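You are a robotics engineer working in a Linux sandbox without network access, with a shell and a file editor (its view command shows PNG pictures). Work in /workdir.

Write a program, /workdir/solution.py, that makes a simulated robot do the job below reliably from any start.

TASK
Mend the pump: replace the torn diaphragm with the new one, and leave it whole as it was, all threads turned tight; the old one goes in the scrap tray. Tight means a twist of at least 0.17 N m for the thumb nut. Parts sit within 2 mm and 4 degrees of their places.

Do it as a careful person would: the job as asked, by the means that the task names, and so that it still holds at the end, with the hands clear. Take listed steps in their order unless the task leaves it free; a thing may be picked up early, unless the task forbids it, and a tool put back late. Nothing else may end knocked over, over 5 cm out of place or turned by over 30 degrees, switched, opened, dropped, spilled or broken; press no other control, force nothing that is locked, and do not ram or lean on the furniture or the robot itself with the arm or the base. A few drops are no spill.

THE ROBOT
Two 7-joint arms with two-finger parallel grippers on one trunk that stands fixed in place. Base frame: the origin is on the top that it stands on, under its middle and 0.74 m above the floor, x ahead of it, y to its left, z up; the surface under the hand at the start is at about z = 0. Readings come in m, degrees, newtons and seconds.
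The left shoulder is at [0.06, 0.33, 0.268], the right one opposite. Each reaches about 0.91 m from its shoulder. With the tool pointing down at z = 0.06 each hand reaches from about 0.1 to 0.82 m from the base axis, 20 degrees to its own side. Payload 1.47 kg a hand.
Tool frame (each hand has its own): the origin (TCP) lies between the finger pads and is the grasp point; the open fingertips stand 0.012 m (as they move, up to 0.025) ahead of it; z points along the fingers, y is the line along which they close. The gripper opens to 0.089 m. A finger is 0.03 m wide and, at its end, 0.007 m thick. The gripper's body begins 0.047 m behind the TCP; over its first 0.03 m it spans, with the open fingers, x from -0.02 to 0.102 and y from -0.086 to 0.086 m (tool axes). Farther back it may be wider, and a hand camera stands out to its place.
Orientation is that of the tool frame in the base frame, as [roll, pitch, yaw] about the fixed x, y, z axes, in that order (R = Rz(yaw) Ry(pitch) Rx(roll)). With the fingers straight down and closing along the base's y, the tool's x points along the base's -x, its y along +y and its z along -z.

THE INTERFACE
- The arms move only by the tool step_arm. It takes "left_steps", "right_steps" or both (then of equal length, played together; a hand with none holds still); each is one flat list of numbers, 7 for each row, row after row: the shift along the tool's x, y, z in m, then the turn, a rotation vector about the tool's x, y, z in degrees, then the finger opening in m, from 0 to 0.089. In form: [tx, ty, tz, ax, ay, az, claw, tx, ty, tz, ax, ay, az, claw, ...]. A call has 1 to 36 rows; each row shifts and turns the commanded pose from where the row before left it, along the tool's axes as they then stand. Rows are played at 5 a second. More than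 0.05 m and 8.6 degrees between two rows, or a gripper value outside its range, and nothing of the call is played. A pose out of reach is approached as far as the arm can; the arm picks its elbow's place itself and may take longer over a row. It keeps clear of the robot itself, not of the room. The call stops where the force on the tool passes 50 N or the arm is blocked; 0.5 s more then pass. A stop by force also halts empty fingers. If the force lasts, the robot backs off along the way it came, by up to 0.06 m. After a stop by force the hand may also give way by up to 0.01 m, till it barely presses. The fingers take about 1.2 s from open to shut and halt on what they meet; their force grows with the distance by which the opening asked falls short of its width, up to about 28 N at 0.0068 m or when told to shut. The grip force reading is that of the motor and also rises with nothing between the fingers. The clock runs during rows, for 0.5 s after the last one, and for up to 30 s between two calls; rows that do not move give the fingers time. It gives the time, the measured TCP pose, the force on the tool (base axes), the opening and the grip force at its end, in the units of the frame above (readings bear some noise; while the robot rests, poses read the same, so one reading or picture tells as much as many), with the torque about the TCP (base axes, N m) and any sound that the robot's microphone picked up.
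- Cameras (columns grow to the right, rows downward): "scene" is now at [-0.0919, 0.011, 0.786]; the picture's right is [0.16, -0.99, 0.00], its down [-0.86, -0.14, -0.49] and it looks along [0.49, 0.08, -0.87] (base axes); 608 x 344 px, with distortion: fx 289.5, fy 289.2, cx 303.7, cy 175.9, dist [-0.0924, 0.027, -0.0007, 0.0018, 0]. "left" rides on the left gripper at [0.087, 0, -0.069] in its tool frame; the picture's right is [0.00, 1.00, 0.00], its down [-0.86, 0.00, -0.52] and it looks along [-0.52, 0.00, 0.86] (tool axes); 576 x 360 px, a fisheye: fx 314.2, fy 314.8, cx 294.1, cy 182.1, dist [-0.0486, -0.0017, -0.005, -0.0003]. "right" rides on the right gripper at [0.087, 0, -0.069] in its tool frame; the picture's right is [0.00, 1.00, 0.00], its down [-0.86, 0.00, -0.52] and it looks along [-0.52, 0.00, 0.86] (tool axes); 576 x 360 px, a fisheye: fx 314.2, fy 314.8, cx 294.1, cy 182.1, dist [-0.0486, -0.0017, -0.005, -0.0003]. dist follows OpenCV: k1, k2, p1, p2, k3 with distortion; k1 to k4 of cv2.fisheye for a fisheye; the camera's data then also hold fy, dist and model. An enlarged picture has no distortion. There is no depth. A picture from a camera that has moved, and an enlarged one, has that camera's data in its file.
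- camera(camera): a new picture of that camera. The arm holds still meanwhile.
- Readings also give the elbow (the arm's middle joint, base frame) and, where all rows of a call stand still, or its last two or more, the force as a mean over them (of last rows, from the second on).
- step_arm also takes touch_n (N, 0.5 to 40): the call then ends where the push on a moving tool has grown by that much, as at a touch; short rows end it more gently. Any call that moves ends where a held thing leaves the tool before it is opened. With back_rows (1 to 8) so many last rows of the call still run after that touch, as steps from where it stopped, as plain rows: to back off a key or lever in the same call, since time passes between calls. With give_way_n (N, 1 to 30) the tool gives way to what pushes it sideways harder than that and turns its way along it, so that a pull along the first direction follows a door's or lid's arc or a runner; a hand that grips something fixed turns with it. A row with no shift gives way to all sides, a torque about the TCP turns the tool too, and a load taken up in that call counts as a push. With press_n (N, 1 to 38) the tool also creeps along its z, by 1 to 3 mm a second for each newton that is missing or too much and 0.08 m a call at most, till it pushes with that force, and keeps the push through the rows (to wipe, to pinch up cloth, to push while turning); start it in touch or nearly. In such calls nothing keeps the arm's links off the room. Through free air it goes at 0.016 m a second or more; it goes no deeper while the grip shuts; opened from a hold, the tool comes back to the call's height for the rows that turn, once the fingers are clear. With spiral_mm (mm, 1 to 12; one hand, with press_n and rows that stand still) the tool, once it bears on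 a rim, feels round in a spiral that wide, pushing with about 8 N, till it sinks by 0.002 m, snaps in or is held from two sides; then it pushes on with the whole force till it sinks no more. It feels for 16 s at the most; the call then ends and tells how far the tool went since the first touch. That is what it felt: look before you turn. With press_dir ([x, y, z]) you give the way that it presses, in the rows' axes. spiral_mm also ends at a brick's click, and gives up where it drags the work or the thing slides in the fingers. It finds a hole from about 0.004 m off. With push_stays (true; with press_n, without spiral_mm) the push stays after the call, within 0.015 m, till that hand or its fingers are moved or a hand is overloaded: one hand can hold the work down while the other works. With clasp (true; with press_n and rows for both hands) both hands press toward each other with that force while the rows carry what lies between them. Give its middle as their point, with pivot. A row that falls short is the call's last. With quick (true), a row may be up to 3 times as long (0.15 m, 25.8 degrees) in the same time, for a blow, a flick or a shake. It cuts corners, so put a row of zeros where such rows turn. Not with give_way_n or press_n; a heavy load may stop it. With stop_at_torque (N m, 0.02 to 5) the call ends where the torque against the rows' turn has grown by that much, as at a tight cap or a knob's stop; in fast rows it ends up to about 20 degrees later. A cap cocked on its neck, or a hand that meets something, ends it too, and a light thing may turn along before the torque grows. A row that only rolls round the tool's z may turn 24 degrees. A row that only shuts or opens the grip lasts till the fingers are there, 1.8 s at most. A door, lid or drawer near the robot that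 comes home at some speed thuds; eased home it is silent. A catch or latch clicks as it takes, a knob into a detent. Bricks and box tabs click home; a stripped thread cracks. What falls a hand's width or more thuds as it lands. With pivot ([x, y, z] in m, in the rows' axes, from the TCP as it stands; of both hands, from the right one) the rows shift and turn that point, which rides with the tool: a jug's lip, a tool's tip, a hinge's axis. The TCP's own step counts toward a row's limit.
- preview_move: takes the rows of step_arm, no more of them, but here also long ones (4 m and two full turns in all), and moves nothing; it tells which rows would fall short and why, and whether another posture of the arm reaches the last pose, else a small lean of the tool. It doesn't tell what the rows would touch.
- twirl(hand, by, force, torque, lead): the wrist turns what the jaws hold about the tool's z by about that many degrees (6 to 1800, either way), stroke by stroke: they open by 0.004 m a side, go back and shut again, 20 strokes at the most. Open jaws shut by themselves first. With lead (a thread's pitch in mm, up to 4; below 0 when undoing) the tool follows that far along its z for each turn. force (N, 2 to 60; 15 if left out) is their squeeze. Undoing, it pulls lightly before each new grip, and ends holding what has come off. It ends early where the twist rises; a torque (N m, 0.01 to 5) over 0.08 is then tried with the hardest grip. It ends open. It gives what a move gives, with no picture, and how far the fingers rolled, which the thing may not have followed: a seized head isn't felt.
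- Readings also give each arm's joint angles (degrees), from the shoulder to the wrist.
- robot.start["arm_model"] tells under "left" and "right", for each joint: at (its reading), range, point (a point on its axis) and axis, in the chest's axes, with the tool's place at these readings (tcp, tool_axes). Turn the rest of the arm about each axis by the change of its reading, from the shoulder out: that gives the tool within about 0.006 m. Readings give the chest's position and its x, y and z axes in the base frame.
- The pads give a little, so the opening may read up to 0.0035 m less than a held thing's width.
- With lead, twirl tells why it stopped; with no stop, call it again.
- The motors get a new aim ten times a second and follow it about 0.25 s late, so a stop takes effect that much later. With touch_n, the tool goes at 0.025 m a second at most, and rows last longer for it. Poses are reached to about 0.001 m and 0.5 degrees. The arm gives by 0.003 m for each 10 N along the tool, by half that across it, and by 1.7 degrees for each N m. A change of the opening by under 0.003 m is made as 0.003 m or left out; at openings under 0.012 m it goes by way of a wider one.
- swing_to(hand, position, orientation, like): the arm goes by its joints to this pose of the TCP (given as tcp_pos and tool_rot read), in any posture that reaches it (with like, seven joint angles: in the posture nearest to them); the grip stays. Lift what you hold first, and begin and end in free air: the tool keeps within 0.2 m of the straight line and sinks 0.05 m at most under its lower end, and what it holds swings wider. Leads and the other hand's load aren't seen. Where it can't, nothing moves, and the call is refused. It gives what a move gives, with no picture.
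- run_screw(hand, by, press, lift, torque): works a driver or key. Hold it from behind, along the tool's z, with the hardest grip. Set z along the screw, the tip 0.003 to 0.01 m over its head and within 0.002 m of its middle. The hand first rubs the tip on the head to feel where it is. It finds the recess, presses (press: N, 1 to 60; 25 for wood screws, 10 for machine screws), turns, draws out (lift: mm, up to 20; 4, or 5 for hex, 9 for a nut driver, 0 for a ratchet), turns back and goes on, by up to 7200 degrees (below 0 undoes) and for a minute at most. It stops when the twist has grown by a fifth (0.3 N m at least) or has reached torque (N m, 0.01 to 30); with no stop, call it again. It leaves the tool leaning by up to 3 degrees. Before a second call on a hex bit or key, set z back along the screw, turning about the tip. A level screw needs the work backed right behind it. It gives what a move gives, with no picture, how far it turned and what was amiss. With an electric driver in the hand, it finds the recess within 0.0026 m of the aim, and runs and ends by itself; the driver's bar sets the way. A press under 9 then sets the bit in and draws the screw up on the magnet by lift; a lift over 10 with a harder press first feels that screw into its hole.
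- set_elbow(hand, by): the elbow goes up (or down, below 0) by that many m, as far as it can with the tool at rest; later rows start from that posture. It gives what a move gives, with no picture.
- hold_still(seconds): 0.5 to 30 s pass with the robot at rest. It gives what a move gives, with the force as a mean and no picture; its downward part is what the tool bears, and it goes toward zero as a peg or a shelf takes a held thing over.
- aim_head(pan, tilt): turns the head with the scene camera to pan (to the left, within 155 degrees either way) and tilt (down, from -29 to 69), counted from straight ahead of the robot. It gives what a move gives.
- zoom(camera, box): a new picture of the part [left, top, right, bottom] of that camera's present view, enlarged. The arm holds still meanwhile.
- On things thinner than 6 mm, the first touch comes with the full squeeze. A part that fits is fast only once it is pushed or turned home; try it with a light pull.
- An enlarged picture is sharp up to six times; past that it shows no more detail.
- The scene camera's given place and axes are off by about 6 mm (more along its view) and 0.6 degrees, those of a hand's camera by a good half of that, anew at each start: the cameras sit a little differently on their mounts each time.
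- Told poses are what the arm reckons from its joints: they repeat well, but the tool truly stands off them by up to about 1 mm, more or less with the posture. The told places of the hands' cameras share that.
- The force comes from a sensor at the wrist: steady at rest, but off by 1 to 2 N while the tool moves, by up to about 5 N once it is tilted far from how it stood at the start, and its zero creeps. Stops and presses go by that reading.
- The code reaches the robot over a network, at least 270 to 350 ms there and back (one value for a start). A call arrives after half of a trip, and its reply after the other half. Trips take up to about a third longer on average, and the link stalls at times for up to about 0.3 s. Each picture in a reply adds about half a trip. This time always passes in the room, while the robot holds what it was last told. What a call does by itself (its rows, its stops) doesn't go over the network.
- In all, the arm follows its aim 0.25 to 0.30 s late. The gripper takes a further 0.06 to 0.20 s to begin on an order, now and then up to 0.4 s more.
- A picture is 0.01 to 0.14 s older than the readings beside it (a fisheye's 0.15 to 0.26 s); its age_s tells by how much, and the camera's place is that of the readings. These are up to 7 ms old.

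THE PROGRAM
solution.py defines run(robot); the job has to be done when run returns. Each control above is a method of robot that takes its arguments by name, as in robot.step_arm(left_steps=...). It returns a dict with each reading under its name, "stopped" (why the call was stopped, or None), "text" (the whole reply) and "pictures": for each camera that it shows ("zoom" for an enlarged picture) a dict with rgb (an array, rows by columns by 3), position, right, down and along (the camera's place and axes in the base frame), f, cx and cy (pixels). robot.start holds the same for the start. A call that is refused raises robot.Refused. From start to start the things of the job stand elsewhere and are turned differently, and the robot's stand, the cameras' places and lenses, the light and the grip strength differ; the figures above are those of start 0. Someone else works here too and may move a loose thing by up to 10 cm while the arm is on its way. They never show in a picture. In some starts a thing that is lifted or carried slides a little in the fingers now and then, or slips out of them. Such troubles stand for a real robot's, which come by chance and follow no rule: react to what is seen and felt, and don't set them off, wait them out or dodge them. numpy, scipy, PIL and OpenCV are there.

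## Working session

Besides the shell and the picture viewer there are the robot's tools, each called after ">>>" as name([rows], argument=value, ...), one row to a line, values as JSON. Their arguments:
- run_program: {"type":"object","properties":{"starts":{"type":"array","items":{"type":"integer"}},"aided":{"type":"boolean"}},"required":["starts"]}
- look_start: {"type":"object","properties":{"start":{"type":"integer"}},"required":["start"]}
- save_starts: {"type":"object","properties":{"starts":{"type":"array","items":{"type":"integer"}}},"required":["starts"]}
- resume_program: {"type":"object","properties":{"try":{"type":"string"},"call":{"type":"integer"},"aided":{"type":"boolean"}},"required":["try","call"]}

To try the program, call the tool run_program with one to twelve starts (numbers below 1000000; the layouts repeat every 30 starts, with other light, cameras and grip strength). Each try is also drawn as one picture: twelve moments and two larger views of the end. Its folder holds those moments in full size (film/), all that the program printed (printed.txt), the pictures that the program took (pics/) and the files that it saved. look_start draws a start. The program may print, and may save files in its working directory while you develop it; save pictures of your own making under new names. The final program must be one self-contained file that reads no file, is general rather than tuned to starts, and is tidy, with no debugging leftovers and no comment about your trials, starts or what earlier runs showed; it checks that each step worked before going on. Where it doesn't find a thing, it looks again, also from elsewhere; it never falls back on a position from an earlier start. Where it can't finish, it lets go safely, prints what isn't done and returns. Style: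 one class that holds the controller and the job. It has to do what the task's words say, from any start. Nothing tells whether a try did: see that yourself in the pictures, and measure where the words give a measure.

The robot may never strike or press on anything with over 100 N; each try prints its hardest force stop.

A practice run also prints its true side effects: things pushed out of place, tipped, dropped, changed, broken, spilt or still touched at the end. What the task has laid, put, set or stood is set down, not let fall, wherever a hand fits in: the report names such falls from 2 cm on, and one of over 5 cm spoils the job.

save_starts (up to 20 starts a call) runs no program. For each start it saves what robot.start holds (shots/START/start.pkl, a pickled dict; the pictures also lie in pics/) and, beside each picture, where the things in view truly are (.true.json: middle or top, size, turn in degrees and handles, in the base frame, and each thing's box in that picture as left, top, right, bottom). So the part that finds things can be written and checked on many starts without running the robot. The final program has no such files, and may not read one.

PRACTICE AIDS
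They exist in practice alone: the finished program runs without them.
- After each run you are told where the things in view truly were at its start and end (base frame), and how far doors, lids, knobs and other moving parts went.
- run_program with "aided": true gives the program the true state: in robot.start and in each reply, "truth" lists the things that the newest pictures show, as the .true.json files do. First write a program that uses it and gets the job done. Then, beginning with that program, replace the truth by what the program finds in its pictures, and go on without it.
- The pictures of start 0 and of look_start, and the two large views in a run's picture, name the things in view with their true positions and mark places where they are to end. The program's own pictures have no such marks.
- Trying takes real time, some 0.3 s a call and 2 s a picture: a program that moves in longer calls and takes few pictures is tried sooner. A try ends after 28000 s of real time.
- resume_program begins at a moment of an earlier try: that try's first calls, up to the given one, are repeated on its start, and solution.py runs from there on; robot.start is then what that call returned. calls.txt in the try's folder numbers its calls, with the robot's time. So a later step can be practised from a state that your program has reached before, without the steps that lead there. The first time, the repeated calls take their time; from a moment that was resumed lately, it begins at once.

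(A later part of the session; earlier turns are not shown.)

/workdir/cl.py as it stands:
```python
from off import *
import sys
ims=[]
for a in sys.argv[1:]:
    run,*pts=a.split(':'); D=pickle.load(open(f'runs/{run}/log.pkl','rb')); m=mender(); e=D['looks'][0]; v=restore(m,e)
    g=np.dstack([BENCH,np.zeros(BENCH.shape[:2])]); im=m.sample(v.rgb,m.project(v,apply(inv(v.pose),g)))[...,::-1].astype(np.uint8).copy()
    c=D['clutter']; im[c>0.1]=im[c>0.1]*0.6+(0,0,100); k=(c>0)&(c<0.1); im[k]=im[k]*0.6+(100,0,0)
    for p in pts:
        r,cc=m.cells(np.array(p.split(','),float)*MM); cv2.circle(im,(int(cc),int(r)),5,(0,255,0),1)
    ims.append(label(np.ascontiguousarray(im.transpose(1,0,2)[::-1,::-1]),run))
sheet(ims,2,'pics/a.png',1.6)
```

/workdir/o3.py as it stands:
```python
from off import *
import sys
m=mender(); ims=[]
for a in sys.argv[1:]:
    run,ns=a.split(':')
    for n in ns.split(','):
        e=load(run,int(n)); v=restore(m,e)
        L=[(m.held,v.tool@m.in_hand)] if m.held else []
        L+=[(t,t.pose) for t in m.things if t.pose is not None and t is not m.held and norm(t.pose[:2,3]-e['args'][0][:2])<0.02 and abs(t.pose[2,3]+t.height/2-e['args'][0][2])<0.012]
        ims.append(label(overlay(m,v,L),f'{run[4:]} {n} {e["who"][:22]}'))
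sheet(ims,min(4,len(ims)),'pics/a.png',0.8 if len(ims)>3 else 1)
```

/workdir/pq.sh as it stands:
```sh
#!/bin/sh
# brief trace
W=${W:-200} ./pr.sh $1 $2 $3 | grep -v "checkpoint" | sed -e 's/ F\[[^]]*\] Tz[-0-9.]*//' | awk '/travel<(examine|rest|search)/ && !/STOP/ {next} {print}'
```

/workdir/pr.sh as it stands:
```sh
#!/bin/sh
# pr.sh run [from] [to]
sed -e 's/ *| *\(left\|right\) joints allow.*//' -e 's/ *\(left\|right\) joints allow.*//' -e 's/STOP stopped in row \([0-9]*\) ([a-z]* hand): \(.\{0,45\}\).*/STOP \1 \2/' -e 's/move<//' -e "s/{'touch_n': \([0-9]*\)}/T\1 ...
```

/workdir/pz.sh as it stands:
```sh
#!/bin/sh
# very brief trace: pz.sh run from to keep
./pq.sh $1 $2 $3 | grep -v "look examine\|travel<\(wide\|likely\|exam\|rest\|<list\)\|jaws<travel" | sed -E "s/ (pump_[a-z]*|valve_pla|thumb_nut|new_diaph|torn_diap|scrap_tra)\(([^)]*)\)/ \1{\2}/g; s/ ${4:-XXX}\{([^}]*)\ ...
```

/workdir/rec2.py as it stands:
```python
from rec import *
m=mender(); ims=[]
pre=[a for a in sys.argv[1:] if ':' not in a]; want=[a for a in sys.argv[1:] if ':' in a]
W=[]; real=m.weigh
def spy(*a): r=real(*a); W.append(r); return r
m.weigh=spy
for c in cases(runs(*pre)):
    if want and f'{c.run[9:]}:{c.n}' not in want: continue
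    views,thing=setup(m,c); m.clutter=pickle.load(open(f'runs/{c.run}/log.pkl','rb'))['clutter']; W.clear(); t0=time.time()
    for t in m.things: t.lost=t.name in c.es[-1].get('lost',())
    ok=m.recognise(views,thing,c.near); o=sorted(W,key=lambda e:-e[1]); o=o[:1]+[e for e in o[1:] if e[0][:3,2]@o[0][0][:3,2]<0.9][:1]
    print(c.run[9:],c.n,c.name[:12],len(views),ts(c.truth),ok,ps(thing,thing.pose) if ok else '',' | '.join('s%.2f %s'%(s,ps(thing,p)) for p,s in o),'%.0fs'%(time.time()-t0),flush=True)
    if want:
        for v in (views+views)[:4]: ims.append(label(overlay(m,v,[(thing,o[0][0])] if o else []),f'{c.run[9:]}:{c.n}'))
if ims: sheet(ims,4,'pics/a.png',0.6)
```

>>> run_program(starts=[110,111,112,113,114,115,116,117,118,119], aided=true)

```text
start 110: the program ran to its end; ended at 1025 s after 413 calls; force stops 0; side effects: none; picture: runs/036_start110/film.png
truly, at the start (base frame, m): new diaphragm middle [0.268, 0.155, 0.007], turned 166.0 degrees; valve plate middle [0.298, -0.08, 0.06], turned -90.0 degrees; pump head middle [0.298, -0.08, 0.079], turned -90.0 degrees; thumb nut middle [0.298, -0.051, 0.095], turned -90.0 degrees; thumb nut middle [0.298, -0.109, 0.095], turned -90.0 degrees; scrap tray top [0.229, -0.177, 0.004], turned -56.0 degrees; pump leaflet middle [0.569, -0.094, 0.133], turned -96.0 degrees; knurled nut middle [0.318, 0.222, 0.014], turned -90.0 degrees; knurled nut middle [0.258, 0.222, 0.014], turned -90.0 degrees; small fan middle [0.418, 0.295, 0.008], turned -90.0 degrees; heat sink middle [0.288, 0.293, 0.019], turned -90.0 degrees; scrap tray middle [0.229, -0.177, 0.011], turned -56.0 degrees
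truly, at the end (base frame, m): new diaphragm middle [0.268, 0.155, 0.007], turned 166.0 degrees; valve plate middle [0.395, 0.063, 0.01], turned -120.0 degrees; pump head middle [0.189, 0.076, 0.009], turned -90.0 degrees; pump valve middle [0.401, 0.074, 0.022], turned -120.0 degrees; pump valve middle [0.389, 0.054, 0.022], turned -120.0 degrees; thumb nut middle [0.358, -0.189, 0.008], turned -96.0 degrees; thumb nut middle [0.298, 0.027, 0.008], turned 112.0 degrees; torn diaphragm middle [0.325, -0.079, 0.057], turned -86.0 degrees; scrap tray top [0.229, -0.177, 0.004], turned -56.0 degrees; mainboard test stand middle [0.308, 0.49, 0.021], turned -90.0 degrees; graphics card middle [0.462, 0.523, 0.04], turned -90.0 degrees; processor middle [0.468, 0.419, 0.021], turned -90.0 degrees; heat sink middle [0.288, 0.293, 0.019], turned -90.0 degrees; small fan middle [0.418, 0.295, 0.008], turned -90.0 degrees; knurled nut middle [0.318, 0.222, 0.014], turned -90.0 degrees; knurled nut middle [0.258, 0.222, 0.014], turned -90.0 degrees
CHAOS drop of torn diaphragm in step 5 at call 164
The torn diaphragm has left the fingers.
Stopped: could not find the torn diaphragm. Not done: lay the torn diaphragm in the tray; fit the new diaphragm; fit the valve plate; fit the pump head; screw on the first thumb nut; screw on the second thumb nut

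start 111: the program ran to its end; ended at 1197 s after 573 calls; force stops 0; side effects: none; picture: runs/036_start111/film.png
truly, at the start (base frame, m): new diaphragm middle [0.189, -0.156, 0.007], turned 13.0 degrees; valve plate middle [0.248, 0.02, 0.06], turned -90.0 degrees; pump head middle [0.248, 0.02, 0.079], turned -90.0 degrees; thumb nut middle [0.248, 0.049, 0.095], turned -90.0 degrees; thumb nut middle [0.248, -0.009, 0.095], turned -90.0 degrees; scrap tray top [0.306, 0.189, 0.004], turned -58.0 degrees; pump leaflet middle [0.527, -0.069, 0.133], turned -101.0 degrees; scrap tray middle [0.306, 0.189, 0.011], turned -58.0 degrees; knurled nut middle [0.268, 0.322, 0.014], turned -90.0 degrees; knurled nut middle [0.208, 0.322, 0.014], turned -90.0 degrees; small fan middle [0.368, 0.395, 0.008], turned -90.0 degrees; heat sink middle [0.238, 0.393, 0.019], turned -90.0 degrees
truly, at the end (base frame, m): new diaphragm middle [0.248, 0.02, 0.053], turned 17.0 degrees; valve plate middle [0.248, 0.02, 0.06], turned -90.0 degrees; pump head middle [0.249, 0.02, 0.079], turned -90.0 degrees; thumb nut middle [0.248, 0.049, 0.095], turned 105.0 degrees; thumb nut middle [0.248, -0.009, 0.095], turned 111.0 degrees; torn diaphragm middle [0.308, 0.19, 0.011], turned -6.0 degrees; scrap tray top [0.308, 0.19, 0.004], turned -56.0 degrees; small fan middle [0.368, 0.395, 0.008], turned -90.0 degrees; heat sink middle [0.238, 0.393, 0.019], turned -90.0 degrees; knurled nut middle [0.268, 0.322, 0.014], turned -90.0 degrees; processor middle [0.418, 0.519, 0.021], turned -90.0 degrees; knurled nut middle [0.208, 0.322, 0.014], turned -90.0 degrees; graphics card middle [0.412, 0.623, 0.04], turned -90.0 degrees; mainboard test stand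 middle [0.258, 0.59, 0.021], turned -90.0 degrees; mainboard leaflet middle [0.571, 0.59, 0.133], turned -90.0 degrees; scrap tray middle [0.308, 0.19, 0.011], turned -56.0 degrees
CHAOS drop of torn diaphragm in step 5 at call 163
The torn diaphragm has left the fingers.
CHAOS drop of new diaphragm in step 6 at call 224
The new diaphragm has left the fingers.
CHAOS drop of pump head in step 8 at call 307
The pump head has left the fingers.
CHAOS drop of first thumb nut in step 9 at call 423
The first thumb nut has left the fingers.
The first thumb nut bears a twist of 0.35 N m.
The second thumb nut bears a twist of 0.32 N m.
The pump is mended.

start 112: the program ran to its end; ended at 493 s after 220 calls; force stops 0; side effects: none; picture: runs/036_start112/film.png
truly, at the start (base frame, m): new diaphragm middle [0.198, 0.207, 0.007], turned -1.0 degrees; valve plate middle [0.298, -0.03, 0.06], turned -90.0 degrees; pump head middle [0.298, -0.03, 0.079], turned -90.0 degrees; thumb nut middle [0.298, -0.001, 0.095], turned -90.0 degrees; thumb nut middle [0.298, -0.059, 0.095], turned -90.0 degrees; scrap tray top [0.368, -0.175, 0.004], turned -90.0 degrees; knurled nut middle [0.318, 0.272, 0.014], turned -90.0 degrees; scrap tray middle [0.368, -0.175, 0.011], turned -90.0 degrees; knurled nut middle [0.258, 0.272, 0.014], turned -90.0 degrees; pump leaflet middle [0.597, -0.107, 0.133], turned -84.0 degrees; heat sink middle [0.288, 0.343, 0.019], turned -90.0 degrees; small fan middle [0.418, 0.345, 0.008], turned -90.0 degrees
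truly, at the end (base frame, m): new diaphragm middle [0.198, 0.208, 0.007], turned -1.0 degrees; valve plate middle [0.166, -0.078, 0.01], turned 120.0 degrees; pump head middle [0.394, 0.138, 0.009], turned -90.0 degrees; pump valve middle [0.171, -0.089, 0.022], turned 120.0 degrees; pump valve middle [0.16, -0.069, 0.022], turned 120.0 degrees; thumb nut middle [0.214, 0.066, 0.008], turned 39.0 degrees; thumb nut middle [0.298, 0.078, 0.008], turned 40.0 degrees; torn diaphragm middle [0.365, -0.174, 0.011], turned -165.0 degrees; scrap tray top [0.368, -0.175, 0.004], turned -90.0 degrees; heat sink middle [0.288, 0.343, 0.019], turned -90.0 degrees; processor middle [0.468, 0.469, 0.021], turned -90.0 degrees; small fan middle [0.418, 0.345, 0.008], turned -90.0 degrees; mainboard test stand middle [0.308, 0.54, 0.021], turned -90.0 degrees; knurled nut middle [0.318, 0.272, 0.014], turned -90.0 degrees; graphics card middle [0.462, 0.573, 0.04], turned -90.0 degrees; knurled nut middle [0.258, 0.272, 0.014], turned -90.0 degrees
CHAOS drop of new diaphragm in step 6 at call 185
The new diaphragm has left the fingers.
Stopped: could not find the new diaphragm. Not done: fit the new diaphragm; fit the valve plate; fit the pump head; screw on the first thumb nut; screw on the second thumb nut

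start 113: the program ran to its end; ended at 1323 s after 628 calls; force stops 0; side effects: none; picture: runs/036_start113/film.png
truly, at the start (base frame, m): new diaphragm middle [0.197, 0.109, 0.007], turned 52.0 degrees; valve plate middle [0.298, -0.03, 0.06], turned -90.0 degrees; pump head middle [0.298, -0.03, 0.079], turned -90.0 degrees; thumb nut middle [0.298, -0.001, 0.095], turned -90.0 degrees; thumb nut middle [0.298, -0.059, 0.095], turned -90.0 degrees; scrap tray top [0.351, 0.167, 0.004], turned 174.0 degrees; pump leaflet middle [0.581, -0.122, 0.133], turned -99.0 degrees; scrap tray middle [0.351, 0.167, 0.011], turned 174.0 degrees; knurled nut middle [0.318, 0.272, 0.014], turned -90.0 degrees; knurled nut middle [0.258, 0.272, 0.014], turned -90.0 degrees; heat sink middle [0.288, 0.343, 0.019], turned -90.0 degrees; small fan middle [0.418, 0.345, 0.008], turned -90.0 degrees
truly, at the end (base frame, m): new diaphragm middle [0.298, -0.03, 0.053], turned 50.0 degrees; valve plate middle [0.298, -0.03, 0.06], turned -90.0 degrees; pump head middle [0.298, -0.03, 0.079], turned -90.0 degrees; thumb nut middle [0.298, -0.001, 0.095], turned -154.0 degrees; thumb nut middle [0.298, -0.059, 0.095], turned 134.0 degrees; torn diaphragm middle [0.351, 0.166, 0.011], turned -91.0 degrees; scrap tray top [0.351, 0.167, 0.004], turned 174.0 degrees; heat sink middle [0.288, 0.343, 0.019], turned -90.0 degrees; processor middle [0.468, 0.469, 0.021], turned -90.0 degrees; small fan middle [0.418, 0.345, 0.008], turned -90.0 degrees; mainboard test stand middle [0.308, 0.54, 0.021], turned -90.0 degrees; knurled nut middle [0.318, 0.272, 0.014], turned -90.0 degrees; graphics card middle [0.462, 0.573, 0.04], turned -90.0 degrees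; knurled nut middle [0.258, 0.272, 0.014], turned -90.0 degrees; mainboard leaflet middle [0.621, 0.54, 0.133], turned -90.0 degrees; scrap tray middle [0.351, 0.167, 0.011], turned 174.0 degrees
CHAOS drop of torn diaphragm in step 5 at call 160
The torn diaphragm has left the fingers.
CHAOS drop of new diaphragm in step 6 at call 211
The new diaphragm has left the fingers.
CHAOS drop of pump head in step 8 at call 294
The pump head has left the fingers.
CHAOS drop of first thumb nut in step 9 at call 373
The first thumb nut has left the fingers.
The first thumb nut bears a twist of 0.39 N m.
CHAOS drop of second thumb nut in step 10 at call 543
The second thumb nut has left the fingers.
The second thumb nut bears a twist of 0.38 N m.
The pump is mended.

start 114: the program ran to its end; ended at 1454 s after 664 calls; force stops 0; side effects: none; picture: runs/036_start114/film.png
truly, at the start (base frame, m): new diaphragm middle [0.253, 0.168, 0.007], turned -162.0 degrees; valve plate middle [0.248, -0.03, 0.06], turned -90.0 degrees; pump head middle [0.248, -0.03, 0.079], turned -90.0 degrees; thumb nut middle [0.248, -0.001, 0.095], turned -90.0 degrees; thumb nut middle [0.248, -0.059, 0.095], turned -90.0 degrees; scrap tray top [0.144, -0.007, 0.004], turned 61.0 degrees; pump leaflet middle [0.499, 0.015, 0.133], turned -81.0 degrees; knurled nut middle [0.268, 0.272, 0.014], turned -90.0 degrees; knurled nut middle [0.208, 0.272, 0.014], turned -90.0 degrees; small fan middle [0.368, 0.345, 0.008], turned -90.0 degrees; heat sink middle [0.238, 0.343, 0.019], turned -90.0 degrees; scrap tray middle [0.144, -0.007, 0.011], turned 61.0 degrees
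truly, at the end (base frame, m): new diaphragm middle [0.248, -0.03, 0.053], turned -162.0 degrees; valve plate middle [0.248, -0.03, 0.06], turned -90.0 degrees; pump head middle [0.248, -0.03, 0.079], turned -90.0 degrees; thumb nut middle [0.248, -0.001, 0.095], turned -130.0 degrees; thumb nut middle [0.248, -0.059, 0.095], turned 33.0 degrees; torn diaphragm middle [0.145, -0.007, 0.011], turned 150.0 degrees; scrap tray top [0.144, -0.007, 0.004], turned 61.0 degrees; processor middle [0.418, 0.469, 0.021], turned -90.0 degrees; small fan middle [0.368, 0.345, 0.008], turned -90.0 degrees; graphics card middle [0.412, 0.573, 0.04], turned -90.0 degrees; heat sink middle [0.238, 0.343, 0.019], turned -90.0 degrees; knurled nut middle [0.268, 0.272, 0.014], turned -90.0 degrees; mainboard test stand middle [0.258, 0.54, 0.021], turned -90.0 degrees; mainboard leaflet middle [0.572, 0.54, 0.133], turned -90.0 degrees; knurled nut middle [0.208, 0.272, 0.014], turned -90.0 degrees
The pump head has left the fingers.
CHAOS drop of pump head in step 8 at call 283
The pump head has left the fingers.
CHAOS drop of first thumb nut in step 9 at call 362
The first thumb nut has left the fingers.
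The first thumb nut bears a twist of 0.40 N m.
CHAOS drop of second thumb nut in step 10 at call 546
The second thumb nut has left the fingers.
The second thumb nut bears a twist of 0.38 N m.
The pump is mended.

start 115: the program ran to its end; ended at 1359 s after 645 calls; force stops 0; side effects: pump torn was dropped, not set down; picture: runs/036_start115/film.png
truly, at the start (base frame, m): new diaphragm middle [0.256, -0.15, 0.007], turned -139.0 degrees; valve plate middle [0.298, -0.03, 0.06], turned -90.0 degrees; pump head middle [0.298, -0.03, 0.079], turned -90.0 degrees; thumb nut middle [0.298, -0.001, 0.095], turned -90.0 degrees; thumb nut middle [0.298, -0.059, 0.095], turned -90.0 degrees; scrap tray top [0.368, -0.175, 0.004], turned -90.0 degrees; pump leaflet middle [0.591, -0.02, 0.133], turned -89.0 degrees; scrap tray middle [0.368, -0.175, 0.011], turned -90.0 degrees; knurled nut middle [0.318, 0.272, 0.014], turned -90.0 degrees; knurled nut middle [0.258, 0.272, 0.014], turned -90.0 degrees; small fan middle [0.418, 0.345, 0.008], turned -90.0 degrees; heat sink middle [0.288, 0.343, 0.019], turned -90.0 degrees
truly, at the end (base frame, m): new diaphragm middle [0.298, -0.03, 0.053], turned -139.0 degrees; valve plate middle [0.298, -0.03, 0.06], turned -90.0 degrees; pump head middle [0.298, -0.029, 0.079], turned 90.0 degrees; thumb nut middle [0.298, -0.001, 0.095], turned -28.0 degrees; thumb nut middle [0.298, -0.059, 0.095], turned -54.0 degrees; torn diaphragm middle [0.368, -0.176, 0.011], turned -159.0 degrees; scrap tray top [0.368, -0.175, 0.004], turned -90.0 degrees; heat sink middle [0.288, 0.343, 0.019], turned -90.0 degrees; processor middle [0.468, 0.469, 0.021], turned -90.0 degrees; small fan middle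 [0.418, 0.345, 0.008], turned -90.0 degrees; mainboard test stand middle [0.308, 0.54, 0.021], turned -90.0 degrees; knurled nut middle [0.318, 0.272, 0.014], turned -90.0 degrees; graphics card middle [0.462, 0.573, 0.04], turned -90.0 degrees; knurled nut middle [0.258, 0.272, 0.014], turned -90.0 degrees; mainboard leaflet middle [0.621, 0.54, 0.133], turned -90.0 degrees; scrap tray middle [0.368, -0.175, 0.011], turned -90.0 degrees
CHAOS drop of torn diaphragm in step 5 at call 161
The torn diaphragm has left the fingers.
CHAOS drop of pump head in step 8 at call 273
The pump head has left the fingers.
The first thumb nut bears a twist of 0.32 N m.
CHAOS drop of second thumb nut in step 10 at call 462
The second thumb nut has left the fingers.
The second thumb nut has left the fingers.
The second thumb nut bears a twist of 0.34 N m.
The pump is mended.

start 116: the program ran to its end; ended at 985 s after 522 calls; force stops 0; side effects: none; picture: runs/036_start116/film.png
truly, at the start (base frame, m): new diaphragm middle [0.165, 0.102, 0.007], turned 118.0 degrees; valve plate middle [0.248, -0.08, 0.06], turned -90.0 degrees; pump head middle [0.248, -0.08, 0.079], turned -90.0 degrees; thumb nut middle [0.248, -0.051, 0.095], turned -90.0 degrees; thumb nut middle [0.248, -0.109, 0.095], turned -90.0 degrees; scrap tray top [0.314, 0.032, 0.004], turned -174.0 degrees; pump leaflet middle [0.531, -0.012, 0.133], turned -101.0 degrees; scrap tray middle [0.314, 0.032, 0.011], turned -174.0 degrees; knurled nut middle [0.268, 0.222, 0.014], turned -90.0 degrees; knurled nut middle [0.208, 0.222, 0.014], turned -90.0 degrees; small fan middle [0.368, 0.295, 0.008], turned -90.0 degrees; heat sink middle [0.238, 0.293, 0.019], turned -90.0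 degrees; processor middle [0.418, 0.419, 0.021], turned -90.0 degrees
truly, at the end (base frame, m): new diaphragm middle [0.248, -0.08, 0.053], turned -48.0 degrees; valve plate middle [0.248, -0.081, 0.06], turned -90.0 degrees; pump head middle [0.177, 0.065, 0.009], turned -120.0 degrees; pump valve middle [0.249, -0.07, 0.072], turned -90.0 degrees; pump valve middle [0.249, -0.093, 0.072], turned -90.0 degrees; thumb nut middle [0.309, -0.235, 0.008], turned -36.0 degrees; thumb nut middle [0.261, -0.188, 0.008], turned -22.0 degrees; torn diaphragm middle [0.312, 0.032, 0.011], turned -44.0 degrees; scrap tray top [0.314, 0.032, 0.004], turned -174.0 degrees; graphics card middle [0.412, 0.523, 0.04], turned -90.0 degrees; processor middle [0.418, 0.419, 0.021], turned -90.0 degrees; mainboard test stand middle [0.258, 0.49, 0.021], turned -90.0 degrees; mainboard leaflet middle [0.572, 0.49, 0.133], turned -90.0 degrees; small fan middle [0.368, 0.295, 0.008], turned -90.0 degrees; heat sink middle [0.238, 0.293, 0.019], turned -90.0 degrees; knurled nut middle [0.268, 0.222, 0.014], turned -90.0 degrees
CHAOS drop of pump head in step 8 at call 236
The pump head has left the fingers.
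Stopped: could not put the pump head in its place. Not done: fit the pump head; screw on the first thumb nut; screw on the second thumb nut

start 117: the program ran to its end; ended at 897 s after 405 calls; force stops 0; side effects: none; picture: runs/036_start117/film.png
truly, at the start (base frame, m): new diaphragm middle [0.135, 0.178, 0.007], turned -110.0 degrees; valve plate middle [0.298, -0.03, 0.06], turned -90.0 degrees; pump head middle [0.298, -0.03, 0.079], turned -90.0 degrees; thumb nut middle [0.298, -0.001, 0.095], turned -90.0 degrees; thumb nut middle [0.298, -0.059, 0.095], turned -90.0 degrees; scrap tray top [0.368, -0.175, 0.004], turned -90.0 degrees; scrap tray middle [0.368, -0.175, 0.011], turned -90.0 degrees; pump leaflet middle [0.582, 0.029, 0.133], turned -87.0 degrees; knurled nut middle [0.318, 0.272, 0.014], turned -90.0 degrees; knurled nut middle [0.258, 0.272, 0.014], turned -90.0 degrees; heat sink middle [0.288, 0.343, 0.019], turned -90.0 degrees; small fan middle [0.418, 0.345, 0.008], turned -90.0 degrees
truly, at the end (base frame, m): new diaphragm middle [0.299, -0.029, 0.053], turned 60.0 degrees; valve plate middle [0.298, -0.029, 0.06], turned -90.0 degrees; pump head middle [0.299, 0.138, 0.009], turned -89.0 degrees; pump valve middle [0.02, 0.083, 0.008], turned 152.0 degrees; thumb nut middle [0.203, -0.089, 0.008], turned -67.0 degrees; thumb nut middle [0.263, -0.138, 0.008], turned -37.0 degrees; torn diaphragm middle [0.365, -0.173, 0.011], turned -167.0 degrees; scrap tray top [0.368, -0.175, 0.004], turned -90.0 degrees; heat sink middle [0.288, 0.343, 0.019], turned -90.0 degrees; processor middle [0.468, 0.469, 0.021], turned -90.0 degrees; small fan middle [0.418, 0.345, 0.008], turned -90.0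 degrees; knurled nut middle [0.318, 0.272, 0.014], turned -90.0 degrees; mainboard test stand middle [0.308, 0.54, 0.021], turned -90.0 degrees; graphics card middle [0.462, 0.573, 0.04], turned -90.0 degrees; knurled nut middle [0.258, 0.272, 0.014], turned -90.0 degrees; mainboard leaflet middle [0.621, 0.54, 0.133], turned -90.0 degrees
CHAOS drop of valve plate in step 4 at call 148
The valve plate has left the fingers.
CHAOS drop of torn diaphragm in step 5 at call 195
The torn diaphragm has left the fingers.
CHAOS drop of first valve in step 8 at call 384
The first valve has left the fingers.
Stopped: no hand can get at the first valve. Not done: fit the pump head; screw on the first thumb nut; screw on the second thumb nut

start 118: the program ran to its end; ended at 1284 s after 609 calls; force stops 0; side effects: none; picture: runs/036_start118/film.png
truly, at the start (base frame, m): new diaphragm middle [0.414, 0.125, 0.007], turned 96.0 degrees; valve plate middle [0.298, -0.03, 0.06], turned -90.0 degrees; pump head middle [0.298, -0.03, 0.079], turned -90.0 degrees; thumb nut middle [0.298, -0.001, 0.095], turned -90.0 degrees; thumb nut middle [0.298, -0.059, 0.095], turned -90.0 degrees; scrap tray top [0.368, -0.175, 0.004], turned -90.0 degrees; pump leaflet middle [0.582, -0.035, 0.133], turned -98.0 degrees; scrap tray middle [0.368, -0.175, 0.011], turned -90.0 degrees; knurled nut middle [0.318, 0.272, 0.014], turned -90.0 degrees; knurled nut middle [0.258, 0.272, 0.014], turned -90.0 degrees; small fan middle [0.418, 0.345, 0.008], turned -90.0 degrees; heat sink middle [0.288, 0.343, 0.019], turned -90.0 degrees
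truly, at the end (base frame, m): new diaphragm middle [0.298, -0.03, 0.053], turned 94.0 degrees; valve plate middle [0.298, -0.03, 0.06], turned -90.0 degrees; pump head middle [0.298, -0.03, 0.079], turned -90.0 degrees; thumb nut middle [0.298, -0.001, 0.095], turned -122.0 degrees; thumb nut middle [0.298, -0.059, 0.095], turned 144.0 degrees; torn diaphragm middle [0.367, -0.173, 0.011], turned -29.0 degrees; scrap tray top [0.368, -0.175, 0.004], turned -90.0 degrees; heat sink middle [0.288, 0.343, 0.019], turned -90.0 degrees; processor middle [0.468, 0.469, 0.021], turned -90.0 degrees; small fan middle [0.418, 0.345, 0.008], turned -90.0 degrees; mainboard test stand middle [0.308, 0.54, 0.021], turned -90.0 degrees; knurled nut middle [0.318, 0.272, 0.014], turned -90.0 degrees; graphics card middle [0.462, 0.573, 0.04], turned -90.0 degrees; knurled nut middle [0.258, 0.272, 0.014], turned -90.0 degrees; mainboard leaflet middle [0.622, 0.54, 0.133], turned -90.0 degrees; scrap tray middle [0.368, -0.175, 0.011], turned -90.0 degrees
CHAOS drop of new diaphragm in step 6 at call 186
The new diaphragm has left the fingers.
CHAOS drop of first thumb nut in step 9 at call 292
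The first thumb nut has left the fingers.
The first thumb nut bears a twist of 0.32 N m.
CHAOS drop of second thumb nut in step 10 at call 430
The second thumb nut has left the fingers.
The second thumb nut bears a twist of 0.33 N m.
The pump is mended.

start 119: the program ran to its end; ended at 1478 s after 682 calls; force stops 0; side effects: none; picture: runs/036_start119/film.png
truly, at the start (base frame, m): new diaphragm middle [0.244, 0.168, 0.007], turned -61.0 degrees; valve plate middle [0.298, 0.07, 0.06], turned -90.0 degrees; pump head middle [0.298, 0.07, 0.079], turned -90.0 degrees; thumb nut middle [0.298, 0.099, 0.095], turned -90.0 degrees; thumb nut middle [0.298, 0.041, 0.095], turned -90.0 degrees; scrap tray top [0.368, -0.075, 0.004], turned -90.0 degrees; pump leaflet middle [0.568, 0.008, 0.133], turned -92.0 degrees; scrap tray middle [0.368, -0.075, 0.011], turned -90.0 degrees; knurled nut middle [0.318, 0.372, 0.014], turned -90.0 degrees; knurled nut middle [0.258, 0.372, 0.014], turned -90.0 degrees; heat sink middle [0.288, 0.443, 0.019], turned -90.0 degrees; small fan middle [0.418, 0.445, 0.008], turned -90.0 degrees; processor middle [0.468, 0.569, 0.021], turned -90.0 degrees
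truly, at the end (base frame, m): new diaphragm middle [0.298, 0.07, 0.053], turned -61.0 degrees; valve plate middle [0.299, 0.071, 0.06], turned -90.0 degrees; pump head middle [0.299, 0.071, 0.079], turned 90.0 degrees; thumb nut middle [0.298, 0.099, 0.095], turned 99.0 degrees; thumb nut middle [0.298, 0.041, 0.095], turned -107.0 degrees; torn diaphragm middle [0.372, -0.076, 0.011], turned 1.0 degrees; scrap tray top [0.372, -0.074, 0.004], turned -89.0 degrees; knurled nut middle [0.318, 0.372, 0.014], turned -90.0 degrees; heat sink middle [0.288, 0.443, 0.019], turned -90.0 degrees; knurled nut middle [0.258, 0.372, 0.014], turned -90.0 degrees; small fan middle [0.418, 0.445, 0.008], turned -90.0 degrees; processor middle [0.468, 0.569, 0.021], turned -90.0 degrees; mainboard test stand middle [0.308, 0.64, 0.021], turned -90.0 degrees; graphics card middle [0.462, 0.673, 0.04], turned -90.0 degrees; mainboard leaflet middle [0.621, 0.64, 0.133], turned -90.0 degrees
CHAOS drop of new diaphragm in step 6 at call 185
The new diaphragm has left the fingers.
CHAOS drop of pump head in step 8 at call 267
The pump head has left the fingers.
CHAOS drop of first thumb nut in step 9 at call 463
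The first thumb nut has left the fingers.
The first thumb nut bears a twist of 0.35 N m.
The second thumb nut bears a twist of 0.38 N m.
The pump is mended.
```

```bash
cd /workdir; ./pz.sh 036_start112 185 220 new_diaph; echo; ./pz.sh 036_start115 159 215 torn_diap | grep -v "travel<hover\|home_in" | head -40
```

```text
185  411.2 r travel<carry_over<line_up (198.6 207.6 100.9 y-90.1 t0.1) g0.0/23 w-170  STOP CHAOS 
### The new diaphragm has left the fingers.
186  412.9 r jaws<let_go<still_held (198.6 207.6 100.8 y-90.1 t0.1) g32.0/0 w-170   
191 look wide_views<likely_places<search T(198 208 7 y-1 t0)
204 look wide_views<likely_places<search T(198 208 7 y-1 t0) thumb_nut(21
208 look wide_views<likely_places<search T(198 208 7 y-1 t0)
211 look wide_views<likely_places<search T(198 208 7 y-1 t0)
213  477.4 r rest<wide_views<likely_places (330.2 -419.5 350.2 y109.9 t0.1) g88.7/0 w102 {'hand': 'right', 'position': [0.33, -0.42, 0.35], 'orientation': [180.0, 0.0, 10
215 look wide_views<likely_places<search T(198 208 7 y-1 t0) thumb_nut(21
218 look wide_views<likely_places<search T(198 208 7 y-1 t0) thumb_nut(21
### Stopped: could not find the new diaphragm. Not done: fit the new diaphragm; fit the valve plate; fit the pump head; screw on the first thumb nut; screw on the second 
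219  488.0 r jaws<give_up (202.5 203.4 251.2 y109.9 t0.0) g88.7/0 w30   

161  361.5 l travel<carry_over<put_in_tray (357.0 -154.0 150.2 y-154.9 t0.4) g0.0/23 w-92  STOP CHAOS 
### The torn diaphragm has left the fingers.
162  363.1 l jaws<let_go<still_held (357.0 -154.1 150.2 y-154.9 t0.4) g32.0/0 w-92   
166 look wide_views<likely_places<search T(360 -160 11 y-156 t0)
      recognise torn diaphragm views 4 near [ 359. -159.   11.] True ('(359.7 -159.5 4.5 y3.1 t0.0)', array([ 360., -159.,   12.])) [6.3s]
183 look wide_views<find_tray<take T(360 -160 11 y-156 t0)
      find scrap tray True (367.0 -175.4 -0.0 y92.0 t0.0) [0.4s]
      grips torn diaphragm 324 above* (359.7 -159.5 35.9 y-176.9 t180.0) c=0.64 above* (359.7 -159.5 35.9 y-101.9 t180.0) c=0.70 [0.7s]
189 look take_from_bench<take<bring T(360 -160 11 y-156 t0)
      find torn diaphragm True (359.8 -159.4 4.5 y0.0 t0.0) [0.1s]
190  416.8 l reach_down<take_from_bench<take (360.4 -159.8 65.4 y-177.0 t0.3) g32.4/0 w-106   
191  419.2 l reach_down<take_from_bench<take (358.9 -159.6 36.0 y-176.5 t0.3) g32.4/0 w-104 T5  
192  421.1 l jaws<grasp<take_from_bench (359.0 -159.5 36.2 y-176.5 t0.3) g16.1/28 w-104   
194 look take_from_bench<take<bring T(360 -160 11 y-156 t0)
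      hold in_hand (-0.7 -0.1 31.7 y-176.5 t179.7) c=0.50 [0.0s]
      grips torn diaphragm 328 above* (367.0 -175.4 35.4 y180.0 t180.0) c=0.09 above* (367.0 -175.4 35.4 y-165.0 t180.0) c=0.17 [0.6s]
195  425.4 l travel<carry_over<put_in_tray (359.5 -159.7 149.2 y-176.5 t0.3) g16.1/28 w-108   
196  426.6 l travel<carry_over<put_in_tray (366.2 -174.9 150.0 y180.0 t0.3) g16.1/28 w-111   
197  428.0 l travel<carry_over<put_in_tray (365.9 -175.4 75.7 y180.0 t0.4) g16.1/28 w-109   
199 look tray_in_place<put_in_tray<bring T(367 -175 51 y-159 t0)
200  431.4 l travel<carry_over<put_in_tray (365.6 -174.9 149.4 y180.0 t0.2) g16.1/27 w-111   
201  432.8 l travel<carry_over<put_in_tray (366.6 -176.1 76.3 y180.0 t0.4) g16.1/28 w-109   
202  435.5 l lower_onto<set_down<put_in_tray (366.2 -175.1 41.6 y180.0 t0.3) g16.1/28 w-108 T4  
203  438.4 l lower_onto<set_down<put_in_tray (366.3 -175.0 36.3 y-180.0 t0.3) g16.1/28 w-107 T4 STOP 10 the force on the tool changed by as much as w
      lower_onto 0.6 mm [0.0s]
204  439.9 l jaws<let_go<set_down (366.3 -175.0 36.3 y-180.0 t0.3) g31.5/0 w-107   
205  441.9 l lift<seen_at<put_in_tray (366.3 -174.9 150.1 y-180.0 t0.3) g31.5/0 w-111   
207 look seen_at<put_in_tray<bring T(368 -176 11 y-159 t0)
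209 look tray_in_place<put_in_tray<bring T(368 -176 11 y-159 t0)
=== step 6
      grips new diaphragm 320 above* (257.2 -150.4 31.4 y-90.0 t180.0) c=0.00 above* (257.2 -150.4 31.4 y-105.0 t180.0) c=0.01 [0.6s]
214 look take_from_bench<take<bring
      find new diaphragm True (256.3 -149.6 0.0 y0.0 t0.0) [0.1s]
215  454.9 l reach_down<take_from_bench<take (256.2 -150.3 65.6 y-89.8 t0.1) g31.5/0 w-14   
```

```bash
cd /workdir && W=150 ./pr.sh 036_start112 176 206 | sed -e 's/ F\[[^]]*\] Tz[-0-9.]*//' | grep -v home_in | cut -c1-140; python cl.py 036_start112:198,208 036_start117:20,83
```

```text
177 look take_from_bench<take<bring new_diaph(198 207 7 y-1 t0)
      find new diaphragm True (198.2 207.5 0.0 y0.0 t0.0) [0.1s]
178  399.9 r reach_down<take_from_bench<take (197.6 207.6 65.5 y-90.0 t0.1) g31.6/0 w-176   
179  402.6 r reach_down<take_from_bench<take (198.4 207.1 30.9 y-90.1 t0.1) g31.6/0 w-171 T5  
180  404.3 r jaws<grasp<take_from_bench (198.2 207.1 30.8 y-90.1 t0.1) g16.0/28 w-171   
182 look take_from_bench<take<bring new_diaph(198 207 7 y-1 t0)
      hold in_hand (-0.2 0.0 30.8 y-90.1 t179.9) c=0.51 [0.0s]
### CHAOS drop of new diaphragm in step 6 at call 185
185  411.2 r travel<carry_over<line_up (198.6 207.6 100.9 y-90.1 t0.1) g0.0/23 w-170  STOP CHAOS 
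### The new diaphragm has left the fingers.
186  412.9 r jaws<let_go<still_held (198.6 207.6 100.8 y-90.1 t0.1) g32.0/0 w-170   
    checkpoint 186 step 6
187  414.8 r travel<wide_views<likely_places (199.0 208.1 250.3 y-90.1 t0.1) g32.0/0 w-168   
188  417.1 r jaws<travel<wide_views (198.8 208.4 250.1 y-90.1 t0.1) g88.7/0 w-168   
189  418.2 r travel<wide_views<likely_places (203.1 204.4 249.8 y-90.1 t0.1) g88.7/0 w-168   
191 look wide_views<likely_places<search new_diaph(198 208 7 y-1 t0)
192  428.2 r travel<examine<search (201.3 199.0 249.8 y141.8 t0.1) g88.7/0 w59   right hand out of reach, approached as far a
193  429.3 r travel<examine<search (201.3 199.1 249.8 y141.7 t0.1) g88.7/0 w59   right hand out of reach, approached as far a
194  430.4 r travel<examine<search (201.3 199.0 249.8 y141.7 t0.1) g88.7/0 w59   right hand out of reach, approached as far a
195  431.9 r travel<examine<search (199.6 198.0 250.0 y122.6 t0.1) g88.7/0 w40   
196  433.2 r travel<examine<search (199.3 197.7 211.6 y122.7 t0.1) g88.7/0 w39   right hand out of reach, approached as far a
197  435.1 r travel<examine<search (200.3 198.1 211.5 y91.0 t0.0) g88.7/0 w9   right hand out of reach, approached as far as 
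198  436.2 r travel<examine<search (200.2 198.0 211.2 y91.1 t0.0) g88.7/0 w9   right hand out of reach, approached as far as 
199  437.3 r travel<examine<search (200.2 198.0 211.3 y91.1 t0.0) g88.7/0 w9   right hand out of reach, approached as far as 
200  438.4 r travel<examine<search (200.2 198.0 211.3 y91.1 t0.0) g88.7/0 w9   right hand out of reach, approached as far as 
201  439.8 r travel<rest<wide_views (200.0 197.7 249.6 y91.1 t0.0) g88.7/0 w10   
202  445.1 r travel<rest<wide_views (328.1 -420.2 351.9 y109.9 t0.3) g88.7/0 w105   
204 look wide_views<likely_places<search new_diaph(198 208 7 y-1 t0) valve_pla(166 -78 10 y120 t0) pump_head(394 138 9 y-90 t0) pump_valv(17
205  453.8 r travel<wide_views<likely_places (203.5 203.5 245.2 y-130.4 t0.4) g88.7/0 w-175   
206  454.9 r travel<wide_views<likely_places (203.5 204.3 251.2 y-129.8 t0.1) g88.7/0 w-175   
```

View /workdir/pics/a.png

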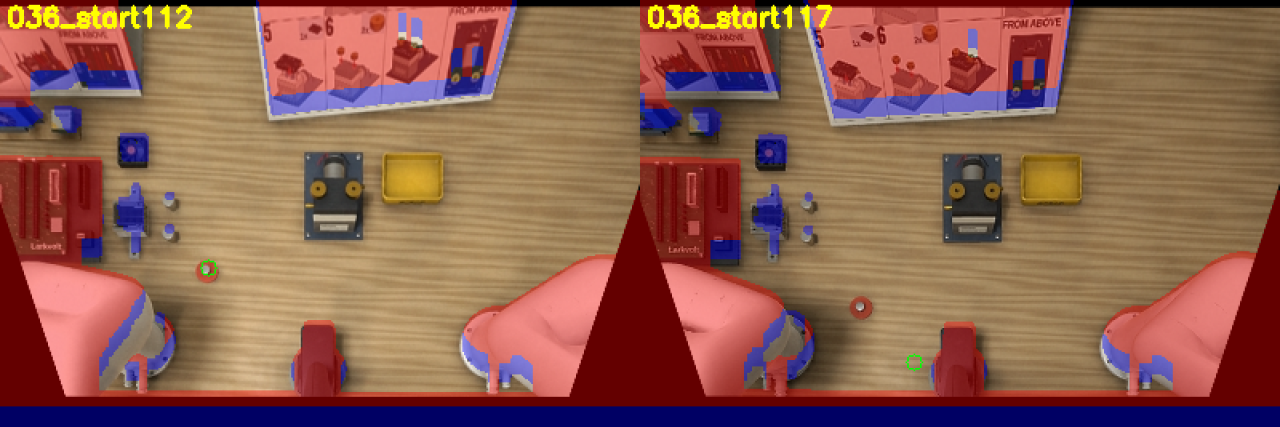

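```bash
cd /workdir && C=200 ./pz.sh 036_start116 228 345 "pump_[hv][a-z]*" | grep -v "travel<hover\|home_in\|travel<carry\|reach_down\|jaws<\|grips" | sed -e 's/STOP \([0-9]*\) the force.*/STOP/' | head -60
```

```text
232 look take_from_bench<take<fit_head T(260 148 9 y-90 t0)
      hold in_hand (0.2 -0.0 25.4 y-89.9 t179.7) c=0.55 [0.0s]
### CHAOS drop of pump head in step 8 at call 236
### The pump head has left the fingers.
241 look wide_views<likely_places<search T(198 42 9 y-91 t180)
244 look wide_views<likely_places<search T(198 42 9 y-91 t180) T(248 -69 72 y-90 t0) T(248 -92 72 y-90 t0) thumb_nut
      recognise pump head views 4 near [197.  42.   9.] True ('(198.1 41.9 0.0 y-0.9 t0.0)', array([198.,  42.,   9.])) [17.6s]
261 look wide_views<find_tray<take
      find scrap tray True (314.6 31.8 0.0 y5.9 t0.0) [0.4s]
267 look take_from_bench<take<bring T(198 42 9 y-91 t180)
      find pump head True (198.3 42.0 0.0 y-0.9 t0.0) [0.1s]
272 look take_from_bench<take<bring T(199 42 9 y-91 t180)
      hold in_hand (-0.3 -0.1 25.2 y90.1 t179.7) c=0.52 [0.0s]
      free_place (175.9 88.2 0.0 y-0.1 t0.0) [0.9s]
277  581.0 l lower_onto<set_down<put_on_bench (176.2 87.9 31.0 y90.2 t0.7) g54.1/28 w123 T4  
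278  583.5 l lower_onto<set_down<put_on_bench (176.2 88.4 25.4 y89.8 t0.2) g54.1/27 w124 T4 STOP
      lower_onto 0.2 mm [0.0s]
280  586.8 l travel<check_valves<fit_head (175.6 88.9 149.8 y89.8 t0.3) g73.6/0 w124   
282  593.7 l travel<check_valves<fit_head (249.1 -79.9 149.7 y-89.9 t0.1) g88.4/0 w-23   
284 look check_valves<fit_head T(248 -69 72 y-90 t0) T(248 -92 72 y-90 t0)
      find first valve True (247.9 -92.1 64.0 y0.0 t0.0) [0.0s]
      find second valve True (248.0 -68.8 64.0 y0.0 t0.0) [0.0s]
290 look take_from_bench<take<fit_head T(176 88 9 y-90 t180)
      find pump head True (176.4 88.1 0.0 y-0.3 t0.0) [0.1s]
295 look take_from_bench<take<fit_head T(176 88 9 y-90 t180)
      hold in_hand (0.4 0.1 25.3 y90.1 t179.6) c=0.56 [0.0s]
300 look check_hold<line_up<put_in_pump T(248 -80 121 y-90 t180) T(248 -69 72 y-90 t0) T(248 -92 72 y-90 t0)
      check_hold True in_hand (0.4 0.1 25.3 y90.1 t179.6) a=0.56 [0.1s]
301  623.8 l line_up<put_in_pump<fit_head (248.1 -80.7 137.2 y90.1 t0.6) g54.1/27 w141   
302  625.3 l lower_onto<work_home<put_in_pump (248.5 -80.2 126.3 y90.1 t0.1) g54.1/28 w140 T4  
303  630.9 l lower_onto<work_home<put_in_pump (248.2 -81.2 105.4 y90.1 t0.1) g54.1/28 w137 T4 STOP
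      lower_onto 10.1 mm [0.0s]
305 look check_hold<stuck_above<work_home T(248 -81 89 y-90 t180) T(248 -69 72 y-90 t0) T(248 -92 72 y-90 t0)
      check_hold True in_hand (0.4 0.1 25.3 y90.1 t179.6) a=0.56 [0.1s]
306  633.9 l lift<work_home<put_in_pump (248.1 -81.2 108.0 y90.1 t0.1) g54.1/28 w137   
307  634.9 l work_home<put_in_pump<fit_head (248.0 -80.7 108.8 y90.1 t0.6) g54.1/27 w137   
308  637.1 l lower_onto<work_home<put_in_pump (247.9 -81.3 105.3 y90.1 t0.6) g54.1/28 w136 T4 STOP
      lower_onto 10.0 mm [0.0s]
309  638.2 l lift<work_home<put_in_pump (247.8 -80.2 108.1 y90.1 t0.6) g54.1/27 w137   
310  639.2 l work_home<put_in_pump<fit_head (248.6 -81.3 108.7 y90.5 t0.3) g54.1/28 w137   
311  641.4 l lower_onto<work_home<put_in_pump (248.6 -81.4 105.3 y90.5 t0.2) g54.1/28 w137 T4 STOP
      lower_onto 10.0 mm [0.0s]
312  642.5 l lift<work_home<put_in_pump (248.2 -81.2 108.1 y90.0 t0.2) g54.1/28 w137   
313  643.6 l work_home<put_in_pump<fit_head (248.1 -81.0 108.6 y90.0 t0.2) g54.1/27 w137   
314  645.8 l lower_onto<work_home<put_in_pump (248.1 -81.5 105.3 y90.1 t0.6) g54.1/28 w136 T4 STOP
      lower_onto 10.0 mm [0.0s]
315  646.9 l lift<work_home<put_in_pump (248.1 -80.9 107.9 y90.1 t0.6) g54.1/27 w136   
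316  647.9 l work_home<put_in_pump<fit_head (248.1 -80.1 108.8 y90.1 t0.6) g54.1/28 w136   
317  650.1 l lower_onto<work_home<put_in_pump (248.3 -80.7 105.5 y90.1 t0.6) g54.1/27 w136 T4 STOP
      lower_onto 10.2 mm [0.0s]
318  651.1 l lift<work_home<put_in_pump (247.8 -80.2 108.2 y90.1 t0.6) g54.1/28 w136   
319  652.2 l work_home<put_in_pump<fit_head (247.9 -81.5 108.0 y90.1 t0.1) g54.1/28 w137   
320  654.2 l lower_onto<work_home<put_in_pump (248.8 -81.3 105.7 y90.1 t0.1) g54.1/28 w136 T4 STOP
      lower_onto 10.4 mm [0.0s]
321  655.2 l lift<work_home<put_in_pump (248.5 -81.4 107.8 y90.1 t0.2) g54.1/28 w136   
322  656.3 l work_home<put_in_pump<fit_head (248.2 -80.7 109.3 y90.0 t0.7) g54.1/28 w136   
323  658.6 l lower_onto<work_home<put_in_pump (249.1 -81.0 105.2 y90.1 t0.7) g54.1/28 w135 T4 STOP
      lower_onto 9.9 mm [0.0s]
324  659.7 l lift<work_home<put_in_pump (248.8 -79.9 108.1 y90.1 t0.7) g54.1/28 w136   
325  660.7 l work_home<put_in_pump<fit_head (247.7 -81.3 108.5 y90.1 t0.3) g54.1/28 w136   
```

```bash
cd /workdir && n=$(grep "look examine" runs/036_start116/trace.txt | awk '$1<262{n=$1} END{print n}'); python rec2.py 036_start116 116:$n | cut -c1-200; cp pics/a.png pics/b.png; python o3.py 036_start116:267,272,290,232; python - <<'E'
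import cv2,numpy as np
a=cv2.imread('pics/a.png'); b=cv2.imread('pics/b.png'); a=cv2.resize(a,None,fx=b.shape[1]/a.shape[1],fy=b.shape[1]/a.shape[1])
im=np.vstack([b,a[:,:b.shape[1]]]); cv2.imwrite('pics/a.png',(255*(im/255.)**0.6).astype(np.uint8))
E
```

```text
116 257 pump head 4 (198 42 9 y-91 t180) True (198 42 9 y-1 t0) s1.49 (198 42 9 y-1 t0) | s1.48 (198 42 9 y-1 t180) 15s
```

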